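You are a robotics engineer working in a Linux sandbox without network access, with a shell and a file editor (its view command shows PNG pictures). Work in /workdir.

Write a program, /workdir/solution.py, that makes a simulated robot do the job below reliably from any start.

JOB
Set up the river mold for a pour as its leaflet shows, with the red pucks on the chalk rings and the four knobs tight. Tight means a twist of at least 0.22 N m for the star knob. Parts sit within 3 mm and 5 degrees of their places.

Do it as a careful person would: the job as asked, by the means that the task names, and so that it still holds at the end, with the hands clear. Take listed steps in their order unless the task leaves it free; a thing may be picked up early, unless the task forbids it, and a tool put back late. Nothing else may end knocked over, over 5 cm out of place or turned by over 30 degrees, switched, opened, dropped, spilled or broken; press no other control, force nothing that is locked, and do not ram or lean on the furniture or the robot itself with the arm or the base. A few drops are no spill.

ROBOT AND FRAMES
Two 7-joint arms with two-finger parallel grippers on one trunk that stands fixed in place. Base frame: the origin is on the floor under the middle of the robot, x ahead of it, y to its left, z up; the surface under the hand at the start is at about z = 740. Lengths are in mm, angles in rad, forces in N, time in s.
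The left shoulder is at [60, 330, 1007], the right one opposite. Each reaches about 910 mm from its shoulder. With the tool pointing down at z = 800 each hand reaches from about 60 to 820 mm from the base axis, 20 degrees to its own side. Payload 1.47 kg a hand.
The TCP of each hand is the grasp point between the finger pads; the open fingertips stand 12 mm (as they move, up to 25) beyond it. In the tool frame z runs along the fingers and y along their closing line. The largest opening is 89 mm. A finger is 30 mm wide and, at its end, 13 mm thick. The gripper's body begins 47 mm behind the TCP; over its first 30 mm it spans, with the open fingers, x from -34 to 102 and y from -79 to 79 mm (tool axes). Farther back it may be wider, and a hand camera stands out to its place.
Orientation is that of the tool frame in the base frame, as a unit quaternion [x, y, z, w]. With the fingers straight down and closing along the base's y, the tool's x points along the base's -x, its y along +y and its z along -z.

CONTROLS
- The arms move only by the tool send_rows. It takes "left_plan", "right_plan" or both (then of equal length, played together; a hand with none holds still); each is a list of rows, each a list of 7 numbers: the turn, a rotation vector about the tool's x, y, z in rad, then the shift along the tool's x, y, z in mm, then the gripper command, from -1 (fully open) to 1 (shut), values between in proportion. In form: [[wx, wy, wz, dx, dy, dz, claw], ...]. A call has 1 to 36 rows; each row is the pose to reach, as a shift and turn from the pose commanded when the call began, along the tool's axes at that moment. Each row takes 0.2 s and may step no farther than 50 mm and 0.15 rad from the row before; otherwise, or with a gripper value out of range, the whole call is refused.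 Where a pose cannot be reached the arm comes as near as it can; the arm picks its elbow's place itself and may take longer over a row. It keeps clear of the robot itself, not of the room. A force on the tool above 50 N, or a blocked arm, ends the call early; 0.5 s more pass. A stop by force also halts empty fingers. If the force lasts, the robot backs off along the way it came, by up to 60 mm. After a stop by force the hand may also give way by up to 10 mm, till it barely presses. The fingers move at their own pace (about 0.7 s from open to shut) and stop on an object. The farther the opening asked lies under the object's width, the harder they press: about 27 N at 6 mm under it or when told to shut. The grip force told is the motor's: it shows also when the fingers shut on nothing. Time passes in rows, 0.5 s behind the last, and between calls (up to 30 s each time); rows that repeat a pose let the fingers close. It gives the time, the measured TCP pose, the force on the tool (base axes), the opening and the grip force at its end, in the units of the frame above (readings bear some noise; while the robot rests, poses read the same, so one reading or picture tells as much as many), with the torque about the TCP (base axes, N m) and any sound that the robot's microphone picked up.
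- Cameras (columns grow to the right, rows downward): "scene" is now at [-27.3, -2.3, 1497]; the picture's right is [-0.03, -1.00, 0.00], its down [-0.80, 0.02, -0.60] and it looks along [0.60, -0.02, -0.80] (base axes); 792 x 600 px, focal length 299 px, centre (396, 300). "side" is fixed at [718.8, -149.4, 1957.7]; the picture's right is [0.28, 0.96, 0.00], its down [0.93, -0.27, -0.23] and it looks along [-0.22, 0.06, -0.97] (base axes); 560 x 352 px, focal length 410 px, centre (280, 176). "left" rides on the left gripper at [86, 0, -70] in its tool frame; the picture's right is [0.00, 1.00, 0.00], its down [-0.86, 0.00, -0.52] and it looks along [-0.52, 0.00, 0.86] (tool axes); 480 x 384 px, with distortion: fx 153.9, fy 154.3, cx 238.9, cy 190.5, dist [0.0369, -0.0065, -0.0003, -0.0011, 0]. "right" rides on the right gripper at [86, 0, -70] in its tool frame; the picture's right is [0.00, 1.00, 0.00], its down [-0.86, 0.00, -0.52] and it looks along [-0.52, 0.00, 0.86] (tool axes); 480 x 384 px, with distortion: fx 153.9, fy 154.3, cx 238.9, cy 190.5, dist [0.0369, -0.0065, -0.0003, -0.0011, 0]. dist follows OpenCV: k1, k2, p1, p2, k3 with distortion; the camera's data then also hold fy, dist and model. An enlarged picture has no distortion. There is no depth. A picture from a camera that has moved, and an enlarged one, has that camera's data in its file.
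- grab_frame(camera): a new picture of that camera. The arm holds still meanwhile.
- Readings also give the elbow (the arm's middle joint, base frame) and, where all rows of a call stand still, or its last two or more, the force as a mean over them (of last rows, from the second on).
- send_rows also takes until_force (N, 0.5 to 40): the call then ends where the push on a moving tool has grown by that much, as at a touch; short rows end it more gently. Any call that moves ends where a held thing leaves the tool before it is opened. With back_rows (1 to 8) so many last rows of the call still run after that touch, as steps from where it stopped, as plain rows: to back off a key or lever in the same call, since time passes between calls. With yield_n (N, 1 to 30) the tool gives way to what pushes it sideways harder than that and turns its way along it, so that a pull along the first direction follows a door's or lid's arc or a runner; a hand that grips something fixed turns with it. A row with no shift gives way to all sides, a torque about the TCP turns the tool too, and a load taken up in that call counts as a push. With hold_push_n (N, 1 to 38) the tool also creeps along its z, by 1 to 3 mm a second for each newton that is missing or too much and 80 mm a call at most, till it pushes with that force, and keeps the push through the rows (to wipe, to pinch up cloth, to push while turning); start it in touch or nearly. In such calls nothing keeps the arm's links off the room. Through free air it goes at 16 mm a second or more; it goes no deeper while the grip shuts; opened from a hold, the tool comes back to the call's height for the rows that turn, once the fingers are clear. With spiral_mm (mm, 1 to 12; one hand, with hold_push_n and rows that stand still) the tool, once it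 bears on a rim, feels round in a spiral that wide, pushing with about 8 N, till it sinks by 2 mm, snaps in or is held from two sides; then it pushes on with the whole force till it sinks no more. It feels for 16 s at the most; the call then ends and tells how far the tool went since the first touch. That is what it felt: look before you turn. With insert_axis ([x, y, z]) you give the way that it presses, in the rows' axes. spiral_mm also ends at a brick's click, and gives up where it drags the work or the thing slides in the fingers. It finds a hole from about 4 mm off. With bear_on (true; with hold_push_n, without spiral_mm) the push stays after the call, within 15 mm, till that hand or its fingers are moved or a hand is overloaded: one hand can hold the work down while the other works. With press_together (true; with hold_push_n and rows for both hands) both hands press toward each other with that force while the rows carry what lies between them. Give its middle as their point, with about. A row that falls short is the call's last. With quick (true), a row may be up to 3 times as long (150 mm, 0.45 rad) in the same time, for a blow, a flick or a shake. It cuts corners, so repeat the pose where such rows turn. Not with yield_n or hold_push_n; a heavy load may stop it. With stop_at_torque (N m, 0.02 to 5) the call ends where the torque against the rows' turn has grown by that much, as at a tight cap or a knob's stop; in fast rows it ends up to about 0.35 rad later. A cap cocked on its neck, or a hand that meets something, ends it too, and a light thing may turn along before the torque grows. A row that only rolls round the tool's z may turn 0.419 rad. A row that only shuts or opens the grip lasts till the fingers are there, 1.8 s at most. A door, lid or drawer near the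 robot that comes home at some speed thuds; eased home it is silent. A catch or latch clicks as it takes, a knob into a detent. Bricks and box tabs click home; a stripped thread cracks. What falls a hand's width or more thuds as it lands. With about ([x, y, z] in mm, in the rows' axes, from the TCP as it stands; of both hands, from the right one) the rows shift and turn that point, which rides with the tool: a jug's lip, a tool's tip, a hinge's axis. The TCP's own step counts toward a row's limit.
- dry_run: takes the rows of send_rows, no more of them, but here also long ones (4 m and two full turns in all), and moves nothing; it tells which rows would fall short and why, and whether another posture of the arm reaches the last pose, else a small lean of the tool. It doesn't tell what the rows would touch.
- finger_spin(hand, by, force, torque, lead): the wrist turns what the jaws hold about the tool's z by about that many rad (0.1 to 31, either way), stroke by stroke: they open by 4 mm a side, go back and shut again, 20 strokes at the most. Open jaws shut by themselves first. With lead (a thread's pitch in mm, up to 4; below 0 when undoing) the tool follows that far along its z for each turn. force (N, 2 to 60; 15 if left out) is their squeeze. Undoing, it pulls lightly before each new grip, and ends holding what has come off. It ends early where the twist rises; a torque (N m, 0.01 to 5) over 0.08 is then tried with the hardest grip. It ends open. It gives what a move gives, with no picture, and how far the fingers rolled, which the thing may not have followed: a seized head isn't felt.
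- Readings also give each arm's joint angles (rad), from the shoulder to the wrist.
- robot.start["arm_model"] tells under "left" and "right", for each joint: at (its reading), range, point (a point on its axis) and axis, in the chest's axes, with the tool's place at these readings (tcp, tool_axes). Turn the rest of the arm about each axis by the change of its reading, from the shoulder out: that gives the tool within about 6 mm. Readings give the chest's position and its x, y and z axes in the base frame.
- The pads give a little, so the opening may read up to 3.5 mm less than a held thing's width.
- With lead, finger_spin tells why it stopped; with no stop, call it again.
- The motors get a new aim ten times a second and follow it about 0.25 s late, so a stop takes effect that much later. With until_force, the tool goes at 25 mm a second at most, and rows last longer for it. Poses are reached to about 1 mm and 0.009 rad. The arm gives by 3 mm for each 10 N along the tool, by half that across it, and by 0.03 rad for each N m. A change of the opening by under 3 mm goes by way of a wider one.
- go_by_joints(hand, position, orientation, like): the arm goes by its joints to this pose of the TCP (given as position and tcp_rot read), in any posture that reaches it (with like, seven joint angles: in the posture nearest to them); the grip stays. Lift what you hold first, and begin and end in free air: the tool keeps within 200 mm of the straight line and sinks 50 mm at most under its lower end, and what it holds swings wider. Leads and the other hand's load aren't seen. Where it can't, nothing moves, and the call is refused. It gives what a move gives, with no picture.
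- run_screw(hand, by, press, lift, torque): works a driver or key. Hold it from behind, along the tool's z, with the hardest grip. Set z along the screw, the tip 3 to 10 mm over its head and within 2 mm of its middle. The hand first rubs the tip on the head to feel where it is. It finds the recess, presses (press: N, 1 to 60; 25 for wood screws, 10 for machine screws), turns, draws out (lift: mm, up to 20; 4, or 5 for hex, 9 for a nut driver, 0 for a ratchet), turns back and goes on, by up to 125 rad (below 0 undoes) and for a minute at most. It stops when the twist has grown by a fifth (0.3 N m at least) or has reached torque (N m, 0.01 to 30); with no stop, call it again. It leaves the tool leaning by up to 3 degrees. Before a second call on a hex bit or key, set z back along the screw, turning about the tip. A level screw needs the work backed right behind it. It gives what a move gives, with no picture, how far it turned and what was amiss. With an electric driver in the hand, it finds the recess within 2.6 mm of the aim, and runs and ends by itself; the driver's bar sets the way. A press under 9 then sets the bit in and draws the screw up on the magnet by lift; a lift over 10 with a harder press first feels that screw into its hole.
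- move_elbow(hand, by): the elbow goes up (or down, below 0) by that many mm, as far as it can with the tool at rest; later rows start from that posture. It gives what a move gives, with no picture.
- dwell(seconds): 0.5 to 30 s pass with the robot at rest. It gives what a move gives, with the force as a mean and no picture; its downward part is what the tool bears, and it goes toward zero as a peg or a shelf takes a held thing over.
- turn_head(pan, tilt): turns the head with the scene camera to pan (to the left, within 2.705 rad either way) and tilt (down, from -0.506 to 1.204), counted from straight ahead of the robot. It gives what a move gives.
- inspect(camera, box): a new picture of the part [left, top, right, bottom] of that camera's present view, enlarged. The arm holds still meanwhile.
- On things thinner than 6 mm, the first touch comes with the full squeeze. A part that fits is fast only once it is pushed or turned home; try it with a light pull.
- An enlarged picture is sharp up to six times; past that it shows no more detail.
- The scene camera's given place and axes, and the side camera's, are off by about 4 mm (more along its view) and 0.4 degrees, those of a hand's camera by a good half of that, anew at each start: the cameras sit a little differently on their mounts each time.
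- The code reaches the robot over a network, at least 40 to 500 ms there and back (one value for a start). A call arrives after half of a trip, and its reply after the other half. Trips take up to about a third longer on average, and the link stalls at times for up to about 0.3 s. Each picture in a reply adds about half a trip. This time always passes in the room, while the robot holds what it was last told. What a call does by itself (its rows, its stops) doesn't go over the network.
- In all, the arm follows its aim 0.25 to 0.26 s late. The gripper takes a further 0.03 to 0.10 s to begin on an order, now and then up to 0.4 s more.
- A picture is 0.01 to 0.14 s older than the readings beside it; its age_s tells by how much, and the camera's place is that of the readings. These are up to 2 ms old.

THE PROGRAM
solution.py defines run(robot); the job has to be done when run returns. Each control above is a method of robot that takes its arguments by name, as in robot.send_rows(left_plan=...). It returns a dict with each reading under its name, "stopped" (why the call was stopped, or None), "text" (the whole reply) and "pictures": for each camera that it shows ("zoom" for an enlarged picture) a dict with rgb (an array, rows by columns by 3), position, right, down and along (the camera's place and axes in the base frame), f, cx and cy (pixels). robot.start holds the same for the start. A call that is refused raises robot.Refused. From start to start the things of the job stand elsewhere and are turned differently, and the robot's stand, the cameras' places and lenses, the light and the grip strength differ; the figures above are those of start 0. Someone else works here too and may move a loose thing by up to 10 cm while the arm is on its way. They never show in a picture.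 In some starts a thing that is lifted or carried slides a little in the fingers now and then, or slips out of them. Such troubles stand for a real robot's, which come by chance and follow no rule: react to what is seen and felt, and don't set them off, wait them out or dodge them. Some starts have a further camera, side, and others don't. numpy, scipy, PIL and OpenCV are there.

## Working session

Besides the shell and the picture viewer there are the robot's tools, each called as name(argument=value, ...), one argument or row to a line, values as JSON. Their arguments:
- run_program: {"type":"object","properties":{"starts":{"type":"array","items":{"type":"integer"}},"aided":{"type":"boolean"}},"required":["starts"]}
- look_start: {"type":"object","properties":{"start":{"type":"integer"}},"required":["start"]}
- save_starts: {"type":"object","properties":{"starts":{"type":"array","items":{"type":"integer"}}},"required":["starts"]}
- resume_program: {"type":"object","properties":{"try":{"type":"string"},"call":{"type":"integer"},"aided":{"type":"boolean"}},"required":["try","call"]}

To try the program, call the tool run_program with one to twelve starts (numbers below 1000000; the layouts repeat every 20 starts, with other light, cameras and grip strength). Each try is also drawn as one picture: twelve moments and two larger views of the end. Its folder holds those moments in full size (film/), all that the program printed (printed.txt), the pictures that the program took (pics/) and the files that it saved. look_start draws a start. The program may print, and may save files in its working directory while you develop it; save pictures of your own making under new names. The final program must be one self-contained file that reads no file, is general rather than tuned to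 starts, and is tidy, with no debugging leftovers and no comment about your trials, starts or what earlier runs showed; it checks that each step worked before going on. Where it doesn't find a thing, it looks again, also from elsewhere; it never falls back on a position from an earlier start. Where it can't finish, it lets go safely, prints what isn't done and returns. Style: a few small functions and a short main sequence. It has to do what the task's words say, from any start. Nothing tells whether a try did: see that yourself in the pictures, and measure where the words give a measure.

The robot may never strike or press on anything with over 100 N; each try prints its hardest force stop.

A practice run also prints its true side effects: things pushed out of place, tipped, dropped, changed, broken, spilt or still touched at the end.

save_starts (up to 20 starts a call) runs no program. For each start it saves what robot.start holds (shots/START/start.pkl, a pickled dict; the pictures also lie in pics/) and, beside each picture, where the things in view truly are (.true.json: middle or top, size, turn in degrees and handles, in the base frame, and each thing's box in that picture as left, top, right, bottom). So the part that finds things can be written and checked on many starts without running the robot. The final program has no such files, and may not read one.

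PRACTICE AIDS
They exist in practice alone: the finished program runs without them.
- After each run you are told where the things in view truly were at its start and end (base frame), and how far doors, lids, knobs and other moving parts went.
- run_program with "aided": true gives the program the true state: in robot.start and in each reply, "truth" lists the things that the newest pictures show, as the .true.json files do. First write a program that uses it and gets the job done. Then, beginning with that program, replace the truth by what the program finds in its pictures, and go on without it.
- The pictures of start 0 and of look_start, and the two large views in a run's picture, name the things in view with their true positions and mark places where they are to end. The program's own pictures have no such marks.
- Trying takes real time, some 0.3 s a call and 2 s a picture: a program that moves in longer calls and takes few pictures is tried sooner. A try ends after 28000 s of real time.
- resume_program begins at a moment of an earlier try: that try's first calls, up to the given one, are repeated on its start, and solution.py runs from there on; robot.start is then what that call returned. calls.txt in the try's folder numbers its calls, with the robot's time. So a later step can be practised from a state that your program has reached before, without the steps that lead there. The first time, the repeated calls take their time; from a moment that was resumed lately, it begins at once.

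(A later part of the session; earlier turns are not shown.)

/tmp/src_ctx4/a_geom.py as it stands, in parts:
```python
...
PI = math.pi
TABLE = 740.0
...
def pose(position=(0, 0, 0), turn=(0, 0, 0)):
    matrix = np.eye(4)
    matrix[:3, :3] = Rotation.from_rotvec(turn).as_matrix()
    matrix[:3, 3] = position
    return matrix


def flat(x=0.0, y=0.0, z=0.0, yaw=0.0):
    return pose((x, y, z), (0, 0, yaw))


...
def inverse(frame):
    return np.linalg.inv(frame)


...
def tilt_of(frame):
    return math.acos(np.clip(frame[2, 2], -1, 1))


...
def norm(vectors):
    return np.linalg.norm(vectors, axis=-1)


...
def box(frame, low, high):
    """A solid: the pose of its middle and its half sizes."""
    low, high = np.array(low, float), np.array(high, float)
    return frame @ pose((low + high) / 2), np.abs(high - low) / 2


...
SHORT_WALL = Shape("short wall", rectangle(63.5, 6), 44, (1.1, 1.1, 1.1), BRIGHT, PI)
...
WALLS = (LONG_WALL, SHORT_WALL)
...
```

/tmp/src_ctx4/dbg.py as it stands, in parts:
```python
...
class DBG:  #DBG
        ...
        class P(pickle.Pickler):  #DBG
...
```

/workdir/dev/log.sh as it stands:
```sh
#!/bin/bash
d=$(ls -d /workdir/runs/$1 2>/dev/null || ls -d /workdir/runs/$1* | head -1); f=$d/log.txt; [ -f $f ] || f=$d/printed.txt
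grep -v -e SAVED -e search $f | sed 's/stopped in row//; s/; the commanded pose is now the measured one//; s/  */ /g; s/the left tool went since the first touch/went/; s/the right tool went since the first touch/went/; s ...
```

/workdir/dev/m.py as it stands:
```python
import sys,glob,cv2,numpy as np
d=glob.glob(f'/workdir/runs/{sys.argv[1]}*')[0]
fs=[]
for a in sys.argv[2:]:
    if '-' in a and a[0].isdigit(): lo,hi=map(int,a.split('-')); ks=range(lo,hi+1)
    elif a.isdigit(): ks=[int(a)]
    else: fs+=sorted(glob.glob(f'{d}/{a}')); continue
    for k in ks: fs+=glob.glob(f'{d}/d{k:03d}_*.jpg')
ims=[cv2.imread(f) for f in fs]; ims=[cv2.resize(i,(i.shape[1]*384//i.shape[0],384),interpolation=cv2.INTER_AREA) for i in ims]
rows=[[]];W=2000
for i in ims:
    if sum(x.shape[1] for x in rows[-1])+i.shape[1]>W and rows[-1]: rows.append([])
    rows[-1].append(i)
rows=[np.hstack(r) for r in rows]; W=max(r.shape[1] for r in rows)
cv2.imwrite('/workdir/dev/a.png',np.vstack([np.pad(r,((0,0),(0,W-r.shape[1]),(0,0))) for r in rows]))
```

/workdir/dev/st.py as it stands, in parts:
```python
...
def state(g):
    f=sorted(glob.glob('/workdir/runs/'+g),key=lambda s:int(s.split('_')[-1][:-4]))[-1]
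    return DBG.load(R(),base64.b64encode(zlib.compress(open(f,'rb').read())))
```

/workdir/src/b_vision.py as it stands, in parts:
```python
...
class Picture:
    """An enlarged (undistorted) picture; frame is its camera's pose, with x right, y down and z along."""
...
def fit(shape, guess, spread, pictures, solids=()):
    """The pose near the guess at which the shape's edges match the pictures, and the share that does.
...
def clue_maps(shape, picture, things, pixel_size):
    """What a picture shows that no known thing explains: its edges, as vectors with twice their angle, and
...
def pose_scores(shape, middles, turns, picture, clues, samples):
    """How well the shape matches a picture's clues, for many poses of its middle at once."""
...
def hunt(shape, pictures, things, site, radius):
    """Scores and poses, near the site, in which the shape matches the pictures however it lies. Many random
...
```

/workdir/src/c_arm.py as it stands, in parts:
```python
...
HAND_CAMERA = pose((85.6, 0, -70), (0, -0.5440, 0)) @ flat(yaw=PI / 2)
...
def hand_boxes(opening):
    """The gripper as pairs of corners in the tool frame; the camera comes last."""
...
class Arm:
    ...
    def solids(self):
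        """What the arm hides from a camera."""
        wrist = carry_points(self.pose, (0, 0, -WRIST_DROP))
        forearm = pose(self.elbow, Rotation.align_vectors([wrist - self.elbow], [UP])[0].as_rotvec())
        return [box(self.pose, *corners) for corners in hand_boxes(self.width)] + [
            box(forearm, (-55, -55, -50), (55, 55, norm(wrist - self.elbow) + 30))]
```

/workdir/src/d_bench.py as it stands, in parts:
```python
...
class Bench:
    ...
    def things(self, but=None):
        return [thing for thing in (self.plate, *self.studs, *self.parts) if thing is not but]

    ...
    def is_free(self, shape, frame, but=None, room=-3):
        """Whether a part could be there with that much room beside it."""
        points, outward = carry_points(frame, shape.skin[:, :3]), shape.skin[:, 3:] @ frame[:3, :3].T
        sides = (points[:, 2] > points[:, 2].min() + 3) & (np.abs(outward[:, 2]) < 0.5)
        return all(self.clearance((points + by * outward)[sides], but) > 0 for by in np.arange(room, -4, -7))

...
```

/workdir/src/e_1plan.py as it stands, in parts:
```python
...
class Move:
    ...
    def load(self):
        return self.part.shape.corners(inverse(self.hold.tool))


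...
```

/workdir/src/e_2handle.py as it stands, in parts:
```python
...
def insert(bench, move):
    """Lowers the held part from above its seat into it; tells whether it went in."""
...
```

View /workdir/dev/a.png

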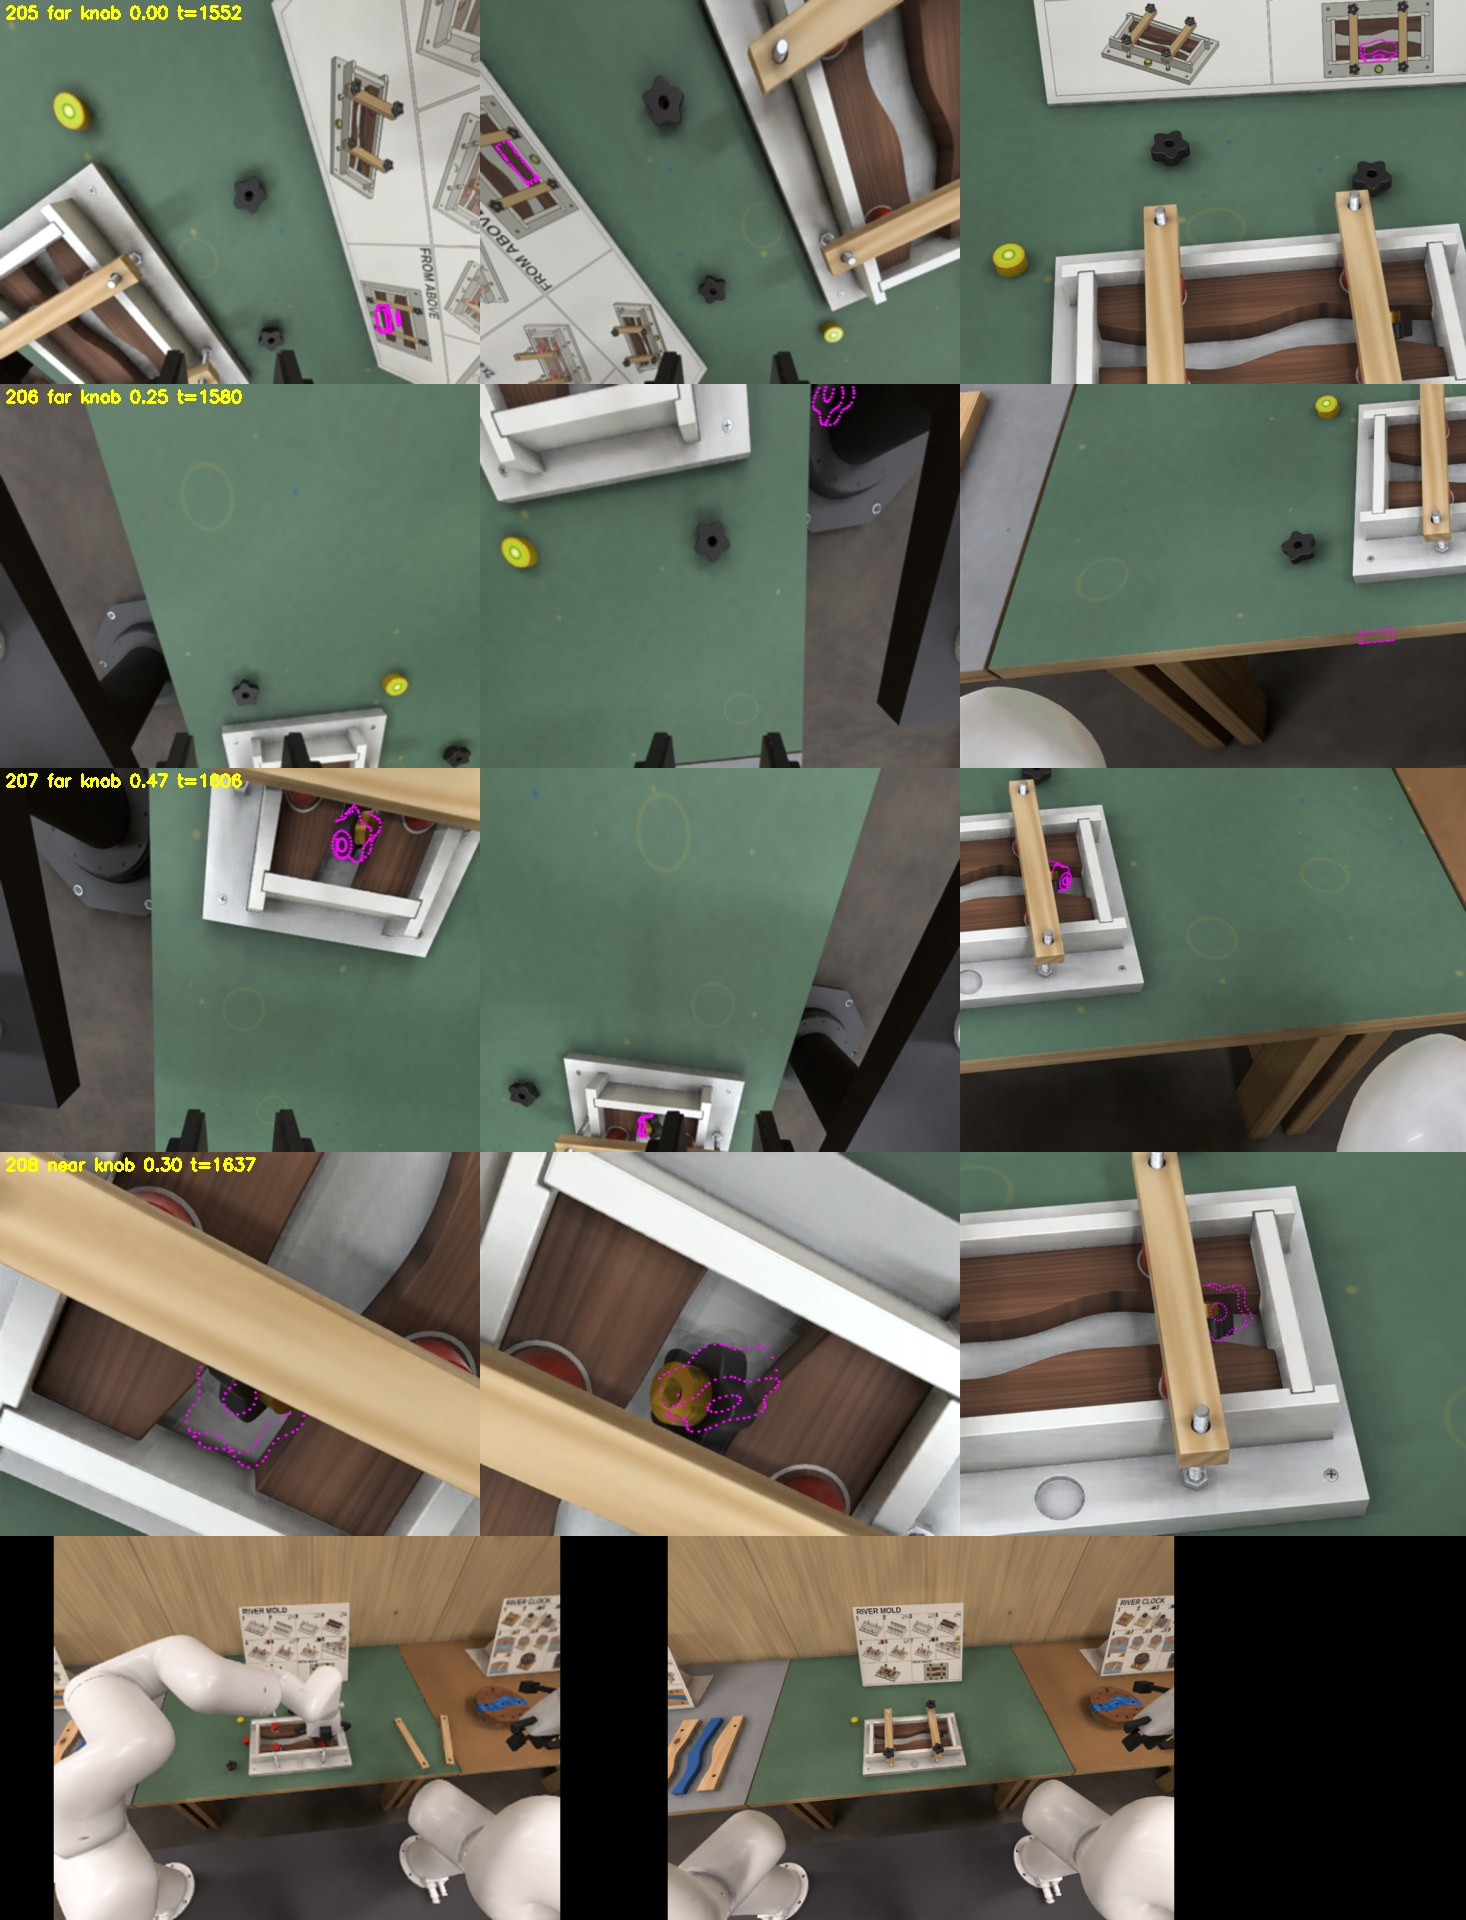

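```bash
cd /workdir && dev/log.sh 023_start7 | sed -n '/MOVE slab/,/MOVE puck/p' | grep -v -e "loose" -e "at grasp" -e width | head -70; grep -h "MOVE drag slab" -A6 runs/01[579]*/log.txt runs/023*/log.txt | grep "check" | sed 's/.*off//; s/  */ /g' | awk '{print}' | head -0
```

```text
[698s #402] MOVE slab right [ 566.2 -403.79 762. ] 0.0 -> [ 547.81 -129.24 781. ] 4.4
[704s #408] sight slab 0.72 [-1.4 1.2 0. 0. 0. -0. ] 100
[708s #410] sight slab 0.79 [-1. -0.2 0. 0. 0. 0.3] 101
[719s #417] watch 0.82 0.82 moved [ 2.9 0.1 1.3 -0. 0.8 0.4] 103 off [ 2.6 0.9 105.4 0.9 0.2 -6.8]
[723s #421] watch 0.75 0.75 moved [-0. 0.1 0.1 -0. 2. 0.7] 105 off [ 2. 0.7 43.2 -1.1 0.3 3. ]
[727s #425] > right 2 (right hand): touch [0.0, -0.2, 0.6] [-0.14, 0.05, -0.02]
[727s #425] watch 0.62 0.62 moved [-0.5 -0.1 0. -0. 1.3 -1.5] 107 off [-1. -1.4 -0.1 0.2 2.4 2.5]
[731s #431] check 0.74 0.74 moved [-0.2 -0. 0. -0.1 -1.4 -2.4] 109 off [-1.3 -1.4 -0.1 0.1 1. 0.1] at [ 546.42 -127.98 780.92]
[731s #431] MOVE drag slab right [ 546.42 -127.98 781. ] 0.0 -> [ 526.31 -129.19 781. ] 3.0
[740s #438] sight slab 0.73 [-1. -0.3 -0. 0. 0. 2.7] 110
[743s #440] > right 2 (right hand): touch [0.1, 0.6, 1.5] [0.04, 0.03, 0.03]
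[748s #442] sight slab 0.7 [ 1.7 2.7 0. 0. 0. -1.4] 111
[748s #442] check 0.59 0.59 moved [-1.7 1.4 -1.9 0. 1.1 1. ] 113 off [ 0. 4.1 -1.9 0. 1.1 -0.3] at [ 530.41 -129.23 779.06]
[748s #442] MOVE drag slab right [ 530.41 -129.23 781. ] 0.0 -> [ 526.31 -129.19 781. ] 3.0
[756s #450] sight slab 0.7 [ 0.1 -2.3 -0. 0. 0. 0.3] 114
[758s #452] > right 2 (right hand): touch [0.0, -0.1, 0.3] [-0.02, 0.01, 0.01]
[763s #454] sight slab 0.66 [ 0.2 2. -0. 0. 0. 1.6] 115
[763s #454] check 0.64 0.64 moved [-0.8 0.7 0.3 -0. -2.1 -1.1] 117 off [-0.6 2.7 0.3 -0. -2.1 0.5] at [ 529.03 -128.59 781.28]
[763s #454] MOVE slab right [ 554. -325.42 762. ] 0.0 -> [ 582.61 -129.31 781. ] 14.5
[770s #461] sight slab 0.8 [ 2.9 -1.1 -0. 0. 0. 0.2] 118
[774s #463] sight slab 0.76 [-0.1 0.6 -0. 0. 0. 0.7] 119
[783s #470] watch 0.63 0.63 moved [-4. -0.1 -0.9 0. 4. -8.2] 121 off [ -3.1 -0.5 102.8 -0.8 1.2 -11.2]
[787s #474] watch 0.70 0.70 moved [ 0.4 -0.5 -1.2 0. -2.1 -0.3] 123 off [-0.6 -0.6 45. 1.1 0.6 -4.1]
[791s #478] watch 0.65 0.65 moved [ 0.7 0.2 -0.2 -0. -1.5 -1.6] 125 off [ 1. -0.5 -0.6 -1.6 -3.2 3.1]
[795s #484] check 0.77 0.77 moved [ 0.1 0.5 0.4 -0. 0.1 -0. ] 127 off [ 1.1 0. -0.2 -1.6 -3.1 3.1] at [ 582.57 -128.22 780.79]
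[795s #484] MOVE drag slab right [ 582.57 -128.22 781. ] 0.0 -> [ 604.11 -129.36 781. ] 3.0
[804s #491] sight slab 0.54 [0. 0.2 0. 0. 0. 0.3] 128
[811s #495] sight slab 0.68 [ 1.5 4. 0. 0. 0. 19.4] 129
[811s #495] check 0.73 0.73 moved [-0.9 0.2 -0.8 -0. -1.4 1.9] 131 off [ 0.6 4.1 -0.8 0. -1.4 21.3] at [ 600.01 -128.75 780.16]
[811s #495] MOVE drag slab right [ 600.01 -128.75 781. ] 0.0 -> [ 604.11 -129.36 781. ] 3.1
[818s #503] sight slab 0.62 [1. 0.2 0. 0. 0. 2.3] 132
[825s #507] sight slab 0.74 [ 1.4 2.6 -0. 0. 0. 2.7] 133
[825s #507] check 0.73 0.73 moved [-0.6 -0.8 -0.3 -0. -1.2 -0.6] 135 off [ 0.8 1.9 -0.3 -0. -1.2 2.1] at [ 602.26 -128.54 780.66]
[832s #514] review long wall seated 0.75 0.75 [-0.5 -0.4 0. 0. 0. -0.6]
[832s #514] review short wall seated 0.98 0.98 [-1.6 -0. 0. 0. 0. 1.4]
[832s #514] review slab seated 0.66 0.62 [ 0.1 -0.2 -0. 0. 0. -13. ]
[832s #514] review long wall seated 0.61 0.61 [ 0. -5.5 -0.2 100. 0.1 2.5]
[832s #514] review short wall seated 0.95 0.95 [2.1 0.5 0. 0. 0. 1.7]
[832s #514] MOVE long wall right [ 636.26 -129.5 796.78] 0.1 -> [ 631.21 -129.42 797. ] 16.1
[841s #521] sight long wall 0.94 [ 1. 3.4 -0.3 -0. -0.2 -1.8] 136
[844s #523] sight long wall 0.92 [-0.2 1.4 -0.1 -0. 0.2 1.6] 137
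[850s #528] > right 2 (right hand): touch [0.9, -0.8, 0.4] [-0.09, -0.08, 0.05]
[850s #528] watch 0.78 0.78 moved [-0.9 0.2 -0.2 -0. -2.1 0. ] 139 off [-0. 1.2 0.1 8.8 -1.9 1.9]
[854s #534] check 0.79 0.79 moved [-0. -0.5 -0. 0. 1.1 -1. ] 141 off [-0. 0.8 0.1 8.8 -0.8 0.8] at [ 630.45 -129.44 797.07]
[854s #534] MOVE puck left [450.67 273.72 762. ] 0.0 -> [520.76 -53.88 803. ] 4.5
```

```bash
cd /workdir && for d in runs/01[5679]* runs/023*; do echo -n "$(basename $d): "; grep -E "MOVE|check" $d/log.txt | grep -A1 "MOVE drag slab.*781" | grep check | sed 's/.*off *\[//; s/\].*//' | awk '{printf "(%s %s %s) ", $1,$2,$6}'; grep -c "MOVE long wall.*0.1" $d/log.txt; done; dev/log.sh 023_start14 | grep -v review | sed -n '/DROP short/,$p' | head; ls runs/023_start14/d06*
```

```text
015_start0: 0
015_start1: 1
015_start10: 0
015_start11: 0
015_start16: 1
015_start18: 0
015_start2: 0
015_start3: 0
015_start4: 0
015_start5: 0
016_start0: 0
016_start1: 0
016_start10: 0
016_start2: 0
016_start3: 0
016_start4: 1
016_start5: 0
017_start19: (0.3 7.2 10.1) (0.1 4.3 8.4) (0.5 2.2 0.9) (0.7 2.8 0.) 1
017_start27: (-1.1 2.7 -0.4) (0.3 5.7 11.7) (0.7 1.5 0.8) 0
017_start29: 0
017_start34: (0.6 2.5 2.1) (0.3 5. 8.7) (0.5 1.7 0.3) 0
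017_start35: (-0.2 2.3 1.2) (0.9 1.8 -0.6) 0
017_start37: (1.6 4. -0.7) (1.4 2.7 1.4) (0.2 4.3 -6.6) (-0.8 2.3 2.) 0
019_start0: (-1. 1.9 1.2) (0.3 3.3 0.9) 2
019_start1: (-0.6 2.2 -2.3) (-0.3 2.5 -0.7) 1
019_start10: (1.2 4.6 15.7) (1.3 3.1 2.) (0.6 1.6 -1.8) 0
019_start16: (0.9 2.6 -0.6) (0.3 1.7 1.7) 0
019_start3: (0.5 3. 1.) (-1.2 4.7 -6.1) (-1.4 1.8 3.3) (-0.1 1.8 2.1) 0
019_start4: 0
023_start12: (-1.2 2.8 1.3) (-0. 5.3 5.5) (0.8 1.6 1.3) 2
023_start14: 0
023_start2: (1. 2.4 6.2) (0.5 3.1 -0.7) 0
023_start5: 0
023_start7: (0. 4.1 -0.3) (-0.6 2.7 0.5) (0.6 4.1 21.3) (0.8 1.9 2.1) 1
023_start9: 0
[337s #220] DROP short wall 0.28 [540.7 -14.6 908.9]
[339s #221] TROUBLE dropped on purpose
[342s #224] hand at [540.7 -14.6 909.1]
[580s #292] hunted short wall 0.18 0.35 [626.12 564.49 759.09] 0.9 68
[630s #304] hunted short wall 0.15 0.18 [530.55 562.02 756.51] 1.19 70
[703s #322] hunted short wall 0.43 0.18 [ 370.57 -589.49 749.96] 1.44 73
[703s #322] TRUTH short mold wall [545.0, -6.0, 803.0] -153.0 tilt 90
[703s #322] GIVE UP a short wall is not to be found
runs/023_start14/d060_far.jpg
runs/023_start14/d061_far.jpg
runs/023_start14/d062_far.jpg
runs/023_start14/d063_far.jpg
runs/023_start14/d064_far.jpg
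runs/023_start14/d065_far.jpg
runs/023_start14/d066_far.jpg
runs/023_start14/d067_far.jpg
runs/023_start14/d068_near.jpg
runs/023_start14/d069_far.jpg
```

```bash
cd /workdir && python3 dev/m.py 023_start14 60-63; cat dev/h.py dev/hh.sh dev/st.py dev/drops.py | head -120; ls runs/023_start14/pics | sed -n '1,3p;$p'; ls runs/023_start14 | grep state
```

```text
import sys; sys.path.insert(0,'/workdir/dev')
import drops, os
from drops import *
os.makedirs('/tmp/h',exist_ok=True); os.chdir('/tmp/h')
for k in ('EK','AW'):
    if k in os.environ: setattr(drops,k,float(os.environ[k]))
for i in map(int,sys.argv[1:]):
    b,shape,site,pics,tr=load(i); t0=time.time()
    g,q=b.locate(shape,pics,site[:2],220); t1=time.time()
    m=(g@shape.middle)[:3,3]; tilt=np.degrees(tilt_of(g))
    t=min(tr,key=lambda t:norm(np.array(t['centre'])-m)) if tr else dict(centre=[0,0,0],tilt=0)
    e=norm(np.array(t['centre'])-m); dt=abs(tilt-t['tilt'])
    if shape in TWO_FACED: dt=min(dt,abs(180-tilt-t['tilt']))
    print(i,shape.name,'OK ' if e<5 and dt<12 else 'BAD',f"share {q:.2f} tot {max(r[0] for r in DBG.rated):.2f} err {e:.0f} tilt {tilt:.0f}/{t['tilt']} {t1-t0:.0f}s",flush=True)
    DBG.k=i-1; DBG.fit('h',shape,g,q,pics,b.solids())
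#!/bin/bash
export OMP_NUM_THREADS=1; cd /workdir; a=(); b=(); k=0
for i in ${@:-$(seq 0 48)}; do if ((k++%2)); then a+=($i); else b+=($i); fi; done
python3 dev/h.py ${a[@]} > /tmp/ha 2>&1 & python3 dev/h.py ${b[@]} > /tmp/hb 2>&1; wait; cat /tmp/ha /tmp/hb | sort -k2,2 -k1,1n
import sys,glob,pickle,time,zlib,base64
exec(open('/workdir/solution.py').read())
DBG.say=lambda *a:0
class R: pass
def state(g):
    f=sorted(glob.glob('/workdir/runs/'+g),key=lambda s:int(s.split('_')[-1][:-4]))[-1]
    return DBG.load(R(),base64.b64encode(zlib.compress(open(f,'rb').read())))
import sys,glob,pickle,time
exec(open('/workdir/solution.py').read())
DBG.say=lambda *a:0
SH={s.name:s for s in list(globals().values()) if isinstance(s,Shape)}
NM={'long wall':'long mold wall','short wall':'short mold wall','slab':'walnut slab','clamp bar':'clamp bar','puck':'hold-down puck','level':'bubble level','knob':'star knob'}
FILES=sorted(glob.glob('/workdir/runs/016*/drop_*.pkl'))
def load(i):
    d=pickle.load(open(FILES[i],'rb')); pics=[]
    for q in d['pics']:
        p=Picture.__new__(Picture); p.__dict__.update(q); p.image=p.image.astype(np.float32); pics.append(p)
    b=Bench.__new__(Bench); th=[Part(SH[n],f) for n,f in d['things']]
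    b.plate,b.studs,b.parts,b.leaflet=th[0],th[1:9],th[9:],d['leaflet']
    shape=SH[d['shape']]
    known=[p.frame[:3,3] for p in b.parts if p.shape is shape]
    tr=[t for t in d['truth'] if t['name']==NM[shape.name] and all(norm(np.array(t['centre'][:2])-k[:2])>4 for k in known)]
    return b,shape,d['site'],pics,tr
def rgb(p): return np.clip(p.image*215,0,255).astype(np.uint8)[...,::-1].copy()
if __name__=='__main__':
    ims=[]
    for i in range(len(FILES)):
        b,shape,site,pics,tr=load(i)
        if shape.half[0]>30 or not tr: continue
        for t in tr[-1:] if len(tr)==1 else [min(tr,key=lambda t:norm(np.array(t['centre'][:2])-site[:2]))]:
            row=[]
            for p in pics:
                u=p.project(np.array(t['centre'],float)); s=int(60*p.f/norm(p.frame[:3,3]-t['centre']))
                row.append(cv2.resize(cv2.getRectSubPix(rgb(p),(s,s),tuple(map(float,u))),(130,130),interpolation=cv2.INTER_CUBIC))
            im=np.hstack(row); cv2.putText(im,f"{i} {shape.name} t{t['tilt']} z{t['centre'][2]:.0f} d{norm(np.array(t['centre'][:2])-site[:2]):.0f}",(2,12),0,0.45,(0,255,255),1); ims.append(im)
    while len(ims)%5: ims.append(ims[0]*0)
    cv2.imwrite('/workdir/dev/a.png',np.vstack([np.hstack(ims[i:i+5]) for i in range(0,len(ims),5)]))
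    print([(p.image.shape,round(p.f)) for p in pics])
000_left.json
000_left.png
000_right.json
363_scene.png
state_114.pkl
state_143.pkl
state_174.pkl
state_203.pkl
state_323.pkl
state_51.pkl
state_88.pkl
```

View /workdir/dev/a.png

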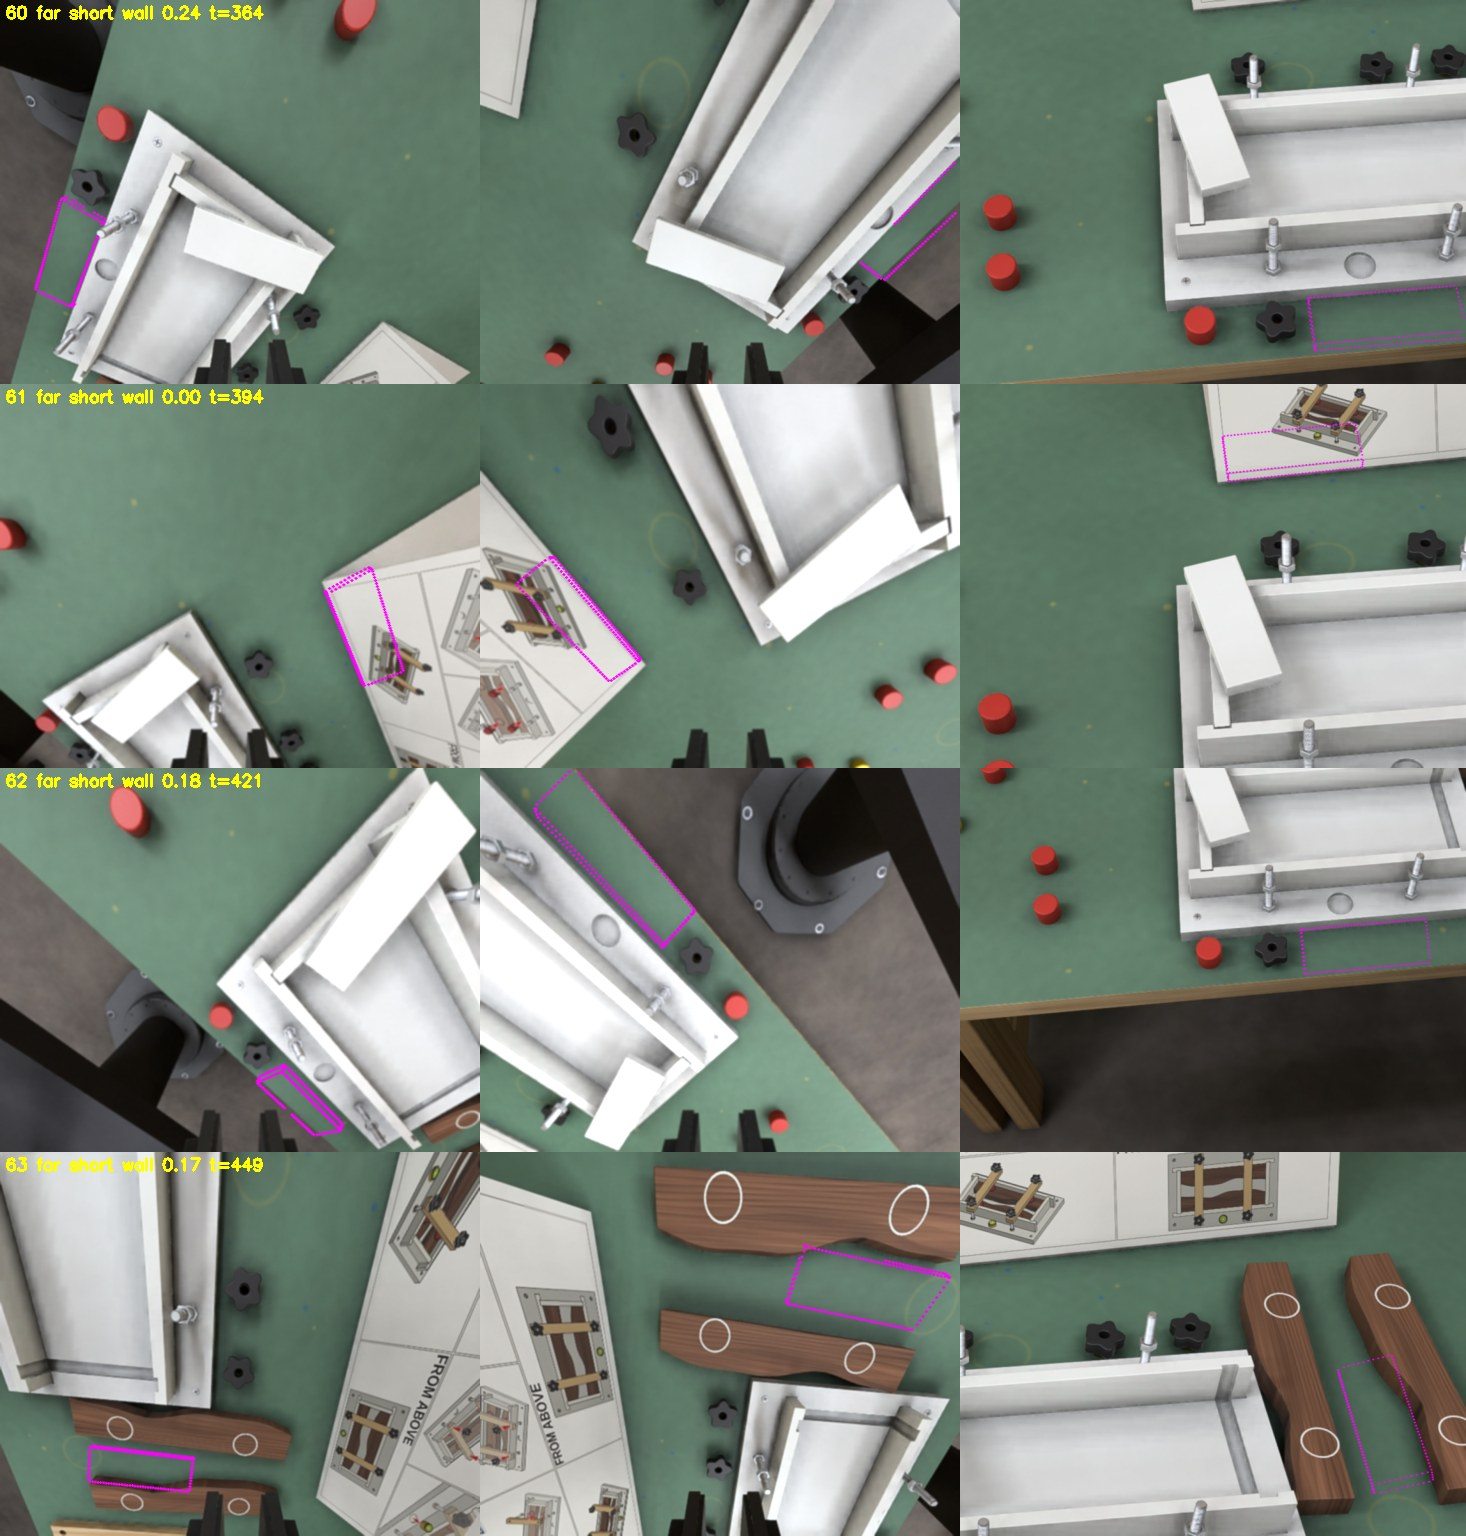

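```bash
cd /workdir && sed -n 220,240p runs/023_start14/calls.txt; ls runs/023_start14/pics | grep png | tr '\n' ' ' | cut -c1-3000; cat runs/023_start14/pics/363_scene.json
```

```text
220 338.6 s send_rows
221 339.6 s send_rows
222 341.2 s send_rows
223 342.2 s send_rows
224 344.6 s go_by_joints
225 347.2 s go_by_joints
226 347.3 s inspect
227 347.4 s inspect
228 347.6 s inspect
229 352.6 s go_by_joints
230 354.3 s go_by_joints
231 354.4 s inspect
232 359.5 s go_by_joints
233 359.6 s inspect
234 361.8 s go_by_joints
235 364.0 s go_by_joints
236 364.1 s inspect
237 381.3 s go_by_joints
238 383.6 s go_by_joints
239 383.7 s inspect
240 388.9 s go_by_joints
000_left.png 000_right.png 000_scene.png 000_side.png 002_scene.png 007_zoom.png 008_zoom.png 009_zoom.png 013_zoom.png 016_zoom.png 018_zoom.png 021_zoom.png 027_zoom.png 030_zoom.png 032_zoom.png 035_zoom.png 039_zoom.png 040_zoom.png 041_zoom.png 042_zoom.png 046_zoom.png 049_zoom.png 053_zoom.png 057_zoom.png 060_zoom.png 063_zoom.png 064_scene.png 069_zoom.png 071_zoom.png 079_zoom.png 080_zoom.png 081_zoom.png 084_zoom.png 085_zoom.png 086_zoom.png 088_zoom.png 089_zoom.png 090_zoom.png 093_zoom.png 094_zoom.png 095_zoom.png 097_zoom.png 098_zoom.png 099_zoom.png 103_zoom.png 104_zoom.png 105_zoom.png 113_zoom.png 116_zoom.png 132_zoom.png 133_zoom.png 134_zoom.png 135_scene.png 139_zoom.png 141_zoom.png 149_zoom.png 150_zoom.png 151_zoom.png 153_zoom.png 154_zoom.png 155_zoom.png 158_zoom.png 159_zoom.png 160_zoom.png 164_zoom.png 165_zoom.png 166_zoom.png 173_zoom.png 175_zoom.png 183_zoom.png 184_zoom.png 185_zoom.png 187_zoom.png 188_zoom.png 189_zoom.png 191_zoom.png 192_zoom.png 193_zoom.png 197_zoom.png 198_zoom.png 199_zoom.png 204_zoom.png 206_zoom.png 214_zoom.png 215_zoom.png 216_zoom.png 218_zoom.png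 219_zoom.png 220_zoom.png 222_zoom.png 223_zoom.png 224_zoom.png 228_zoom.png 229_zoom.png 230_zoom.png 238_zoom.png 240_zoom.png 255_zoom.png 256_zoom.png 257_zoom.png 261_zoom.png 263_zoom.png 266_zoom.png 270_zoom.png 272_zoom.png 275_zoom.png 279_zoom.png 281_zoom.png 284_zoom.png 288_zoom.png 290_zoom.png 293_zoom.png 296_zoom.png 298_zoom.png 300_zoom.png 304_zoom.png 306_zoom.png 309_zoom.png 312_zoom.png 314_zoom.png 316_zoom.png 318_zoom.png 321_zoom.png 323_zoom.png 325_zoom.png 327_zoom.png 329_zoom.png 332_zoom.png 334_zoom.png 336_zoom.png 338_zoom.png 340_zoom.png 343_zoom.png 345_zoom.png 347_zoom.png 349_zoom.png 352_zoom.png 354_zoom.png 356_zoom.png 358_zoom.png 360_zoom.png 362_zoom.png 363_scene.png 
{"position": [-27.8, -7.3, 1496.9], "right": [-0.0981, -0.9952, 0.0], "down": [-0.7973, 0.0786, -0.5984], "along": [0.5955, -0.0587, -0.8012], "f": 383.4, "cx": 396.0, "cy": 300.0, "age_s": 0.039}
```

```bash
cd /workdir && cat > dev/case.py <<'E'
import sys; sys.path.insert(0,'/workdir/dev')
from st import *
import json
def pics_of(b, run, nums):
    out=[]
    for n in nums:
        d=json.load(open(f'/workdir/runs/{run}/pics/{n:03d}_zoom.json')); d['rgb']=cv2.imread(f'/workdir/runs/{run}/pics/{n:03d}_zoom.png')[...,::-1]
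        if d['position'][2]>1400:
            p=Picture(d,b.head.mount,b.head.white); p.frame=b.head_frame
        else:
            tool=Picture(d).given@inverse(HAND_CAMERA)
            arm=min(b.arms,key=lambda a:norm(a.shoulder[:2]-tool[:2,3]))
            p=Picture(d,arm.camera.mount,arm.camera.white); p.arm_solids=[box(tool,*c) for c in hand_boxes(60)]
        out.append(p)
    return out
E
cat > /tmp/t.py <<'E'
import sys; sys.path.insert(0,'/workdir/dev')
from case import *
b=state('023_start14/state*'); P=pics_of(b,'023_start14',[261,263,266])
print([(p.shape.name,p.frame[:3,3]) for p in b.parts if p.shape in WALLS])
for s,g in hunt(SHORT_WALL,P,b.things(),np.array([540.,-14]),220): print(round(s,2),(g@SHORT_WALL.middle)[:3,3],round(tilt_of(g),2))
g=flat(545,-6,803,np.radians(-153))@pose(turn=(PI/2,0,0))@inverse(SHORT_WALL.middle)
f,q=fit(SHORT_WALL,g,(2.5,2.5,2.5,*2/SHORT_WALL.levers),P,b.solids()); print(q,(f@SHORT_WALL.middle)[:3,3],b.is_free(SHORT_WALL,f))
sh=SHORT_WALL; m=(f@sh.middle)
for p in P:
    size=norm(p.frame[:3,3]-(540,-14,TABLE))/p.f
    c=clue_maps(sh,p,b.things(),size)
    for blur in (6,3,1):
        sg=max(blur/size,.8); bl=cv2.GaussianBlur(c,(0,0),sg)*np.float32([2.5*sg,2.5*sg,1])
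        print(blur,pose_scores(sh,m[None,:3,3],Rotation.from_matrix(m[None,:3,:3]),p,bl,(np.arange(len(sh.points)),sh.skin[::10])),end=' ')
    print()
    cv2.imwrite(f'/tmp/c{P.index(p)}.png',cv2.resize(np.dstack([norm(c[...,:2])*255,c[...,2].clip(0,1)*255,(-c[...,2]).clip(0,1)*155]).astype(np.uint8),(640,500)))
cv2.imwrite('/workdir/dev/a.png',np.hstack([cv2.imread(f'/tmp/c{i}.png') for i in range(3)]))
E
python3 /tmp/t.py
```

```text
[('long wall', array([ 447.95, -129.29,  797.  ])), ('short wall', array([515.15,   5.78, 797.  ])), ('long wall', array([ 580.11, -130.15,  797.  ]))]
0.45 [ 371.52 -142.    741.59] 1.15
0.43 [ 371.46 -137.47  741.76] 1.14
0.41 [ 371.3  -141.49  744.83] 1.03
0.41 [ 371.36 -137.24  745.08] 1.03
0.41 [ 371.91 -141.82  742.34] 1.14
0.4 [ 370.4  -141.15  741.31] 1.1
0.39 [ 371.38 -160.5   743.44] 1.07
0.38 [ 371.8  -137.01  741.89] 1.16
0.23408598455131677 [542.34  -3.75 801.83] True
6 [0.34] 3 [0.21] 1 [0.09] 
6 [0.42] 3 [0.3] 1 [0.13] 
6 [0.42] 3 [0.28] 1 [0.11] 
```

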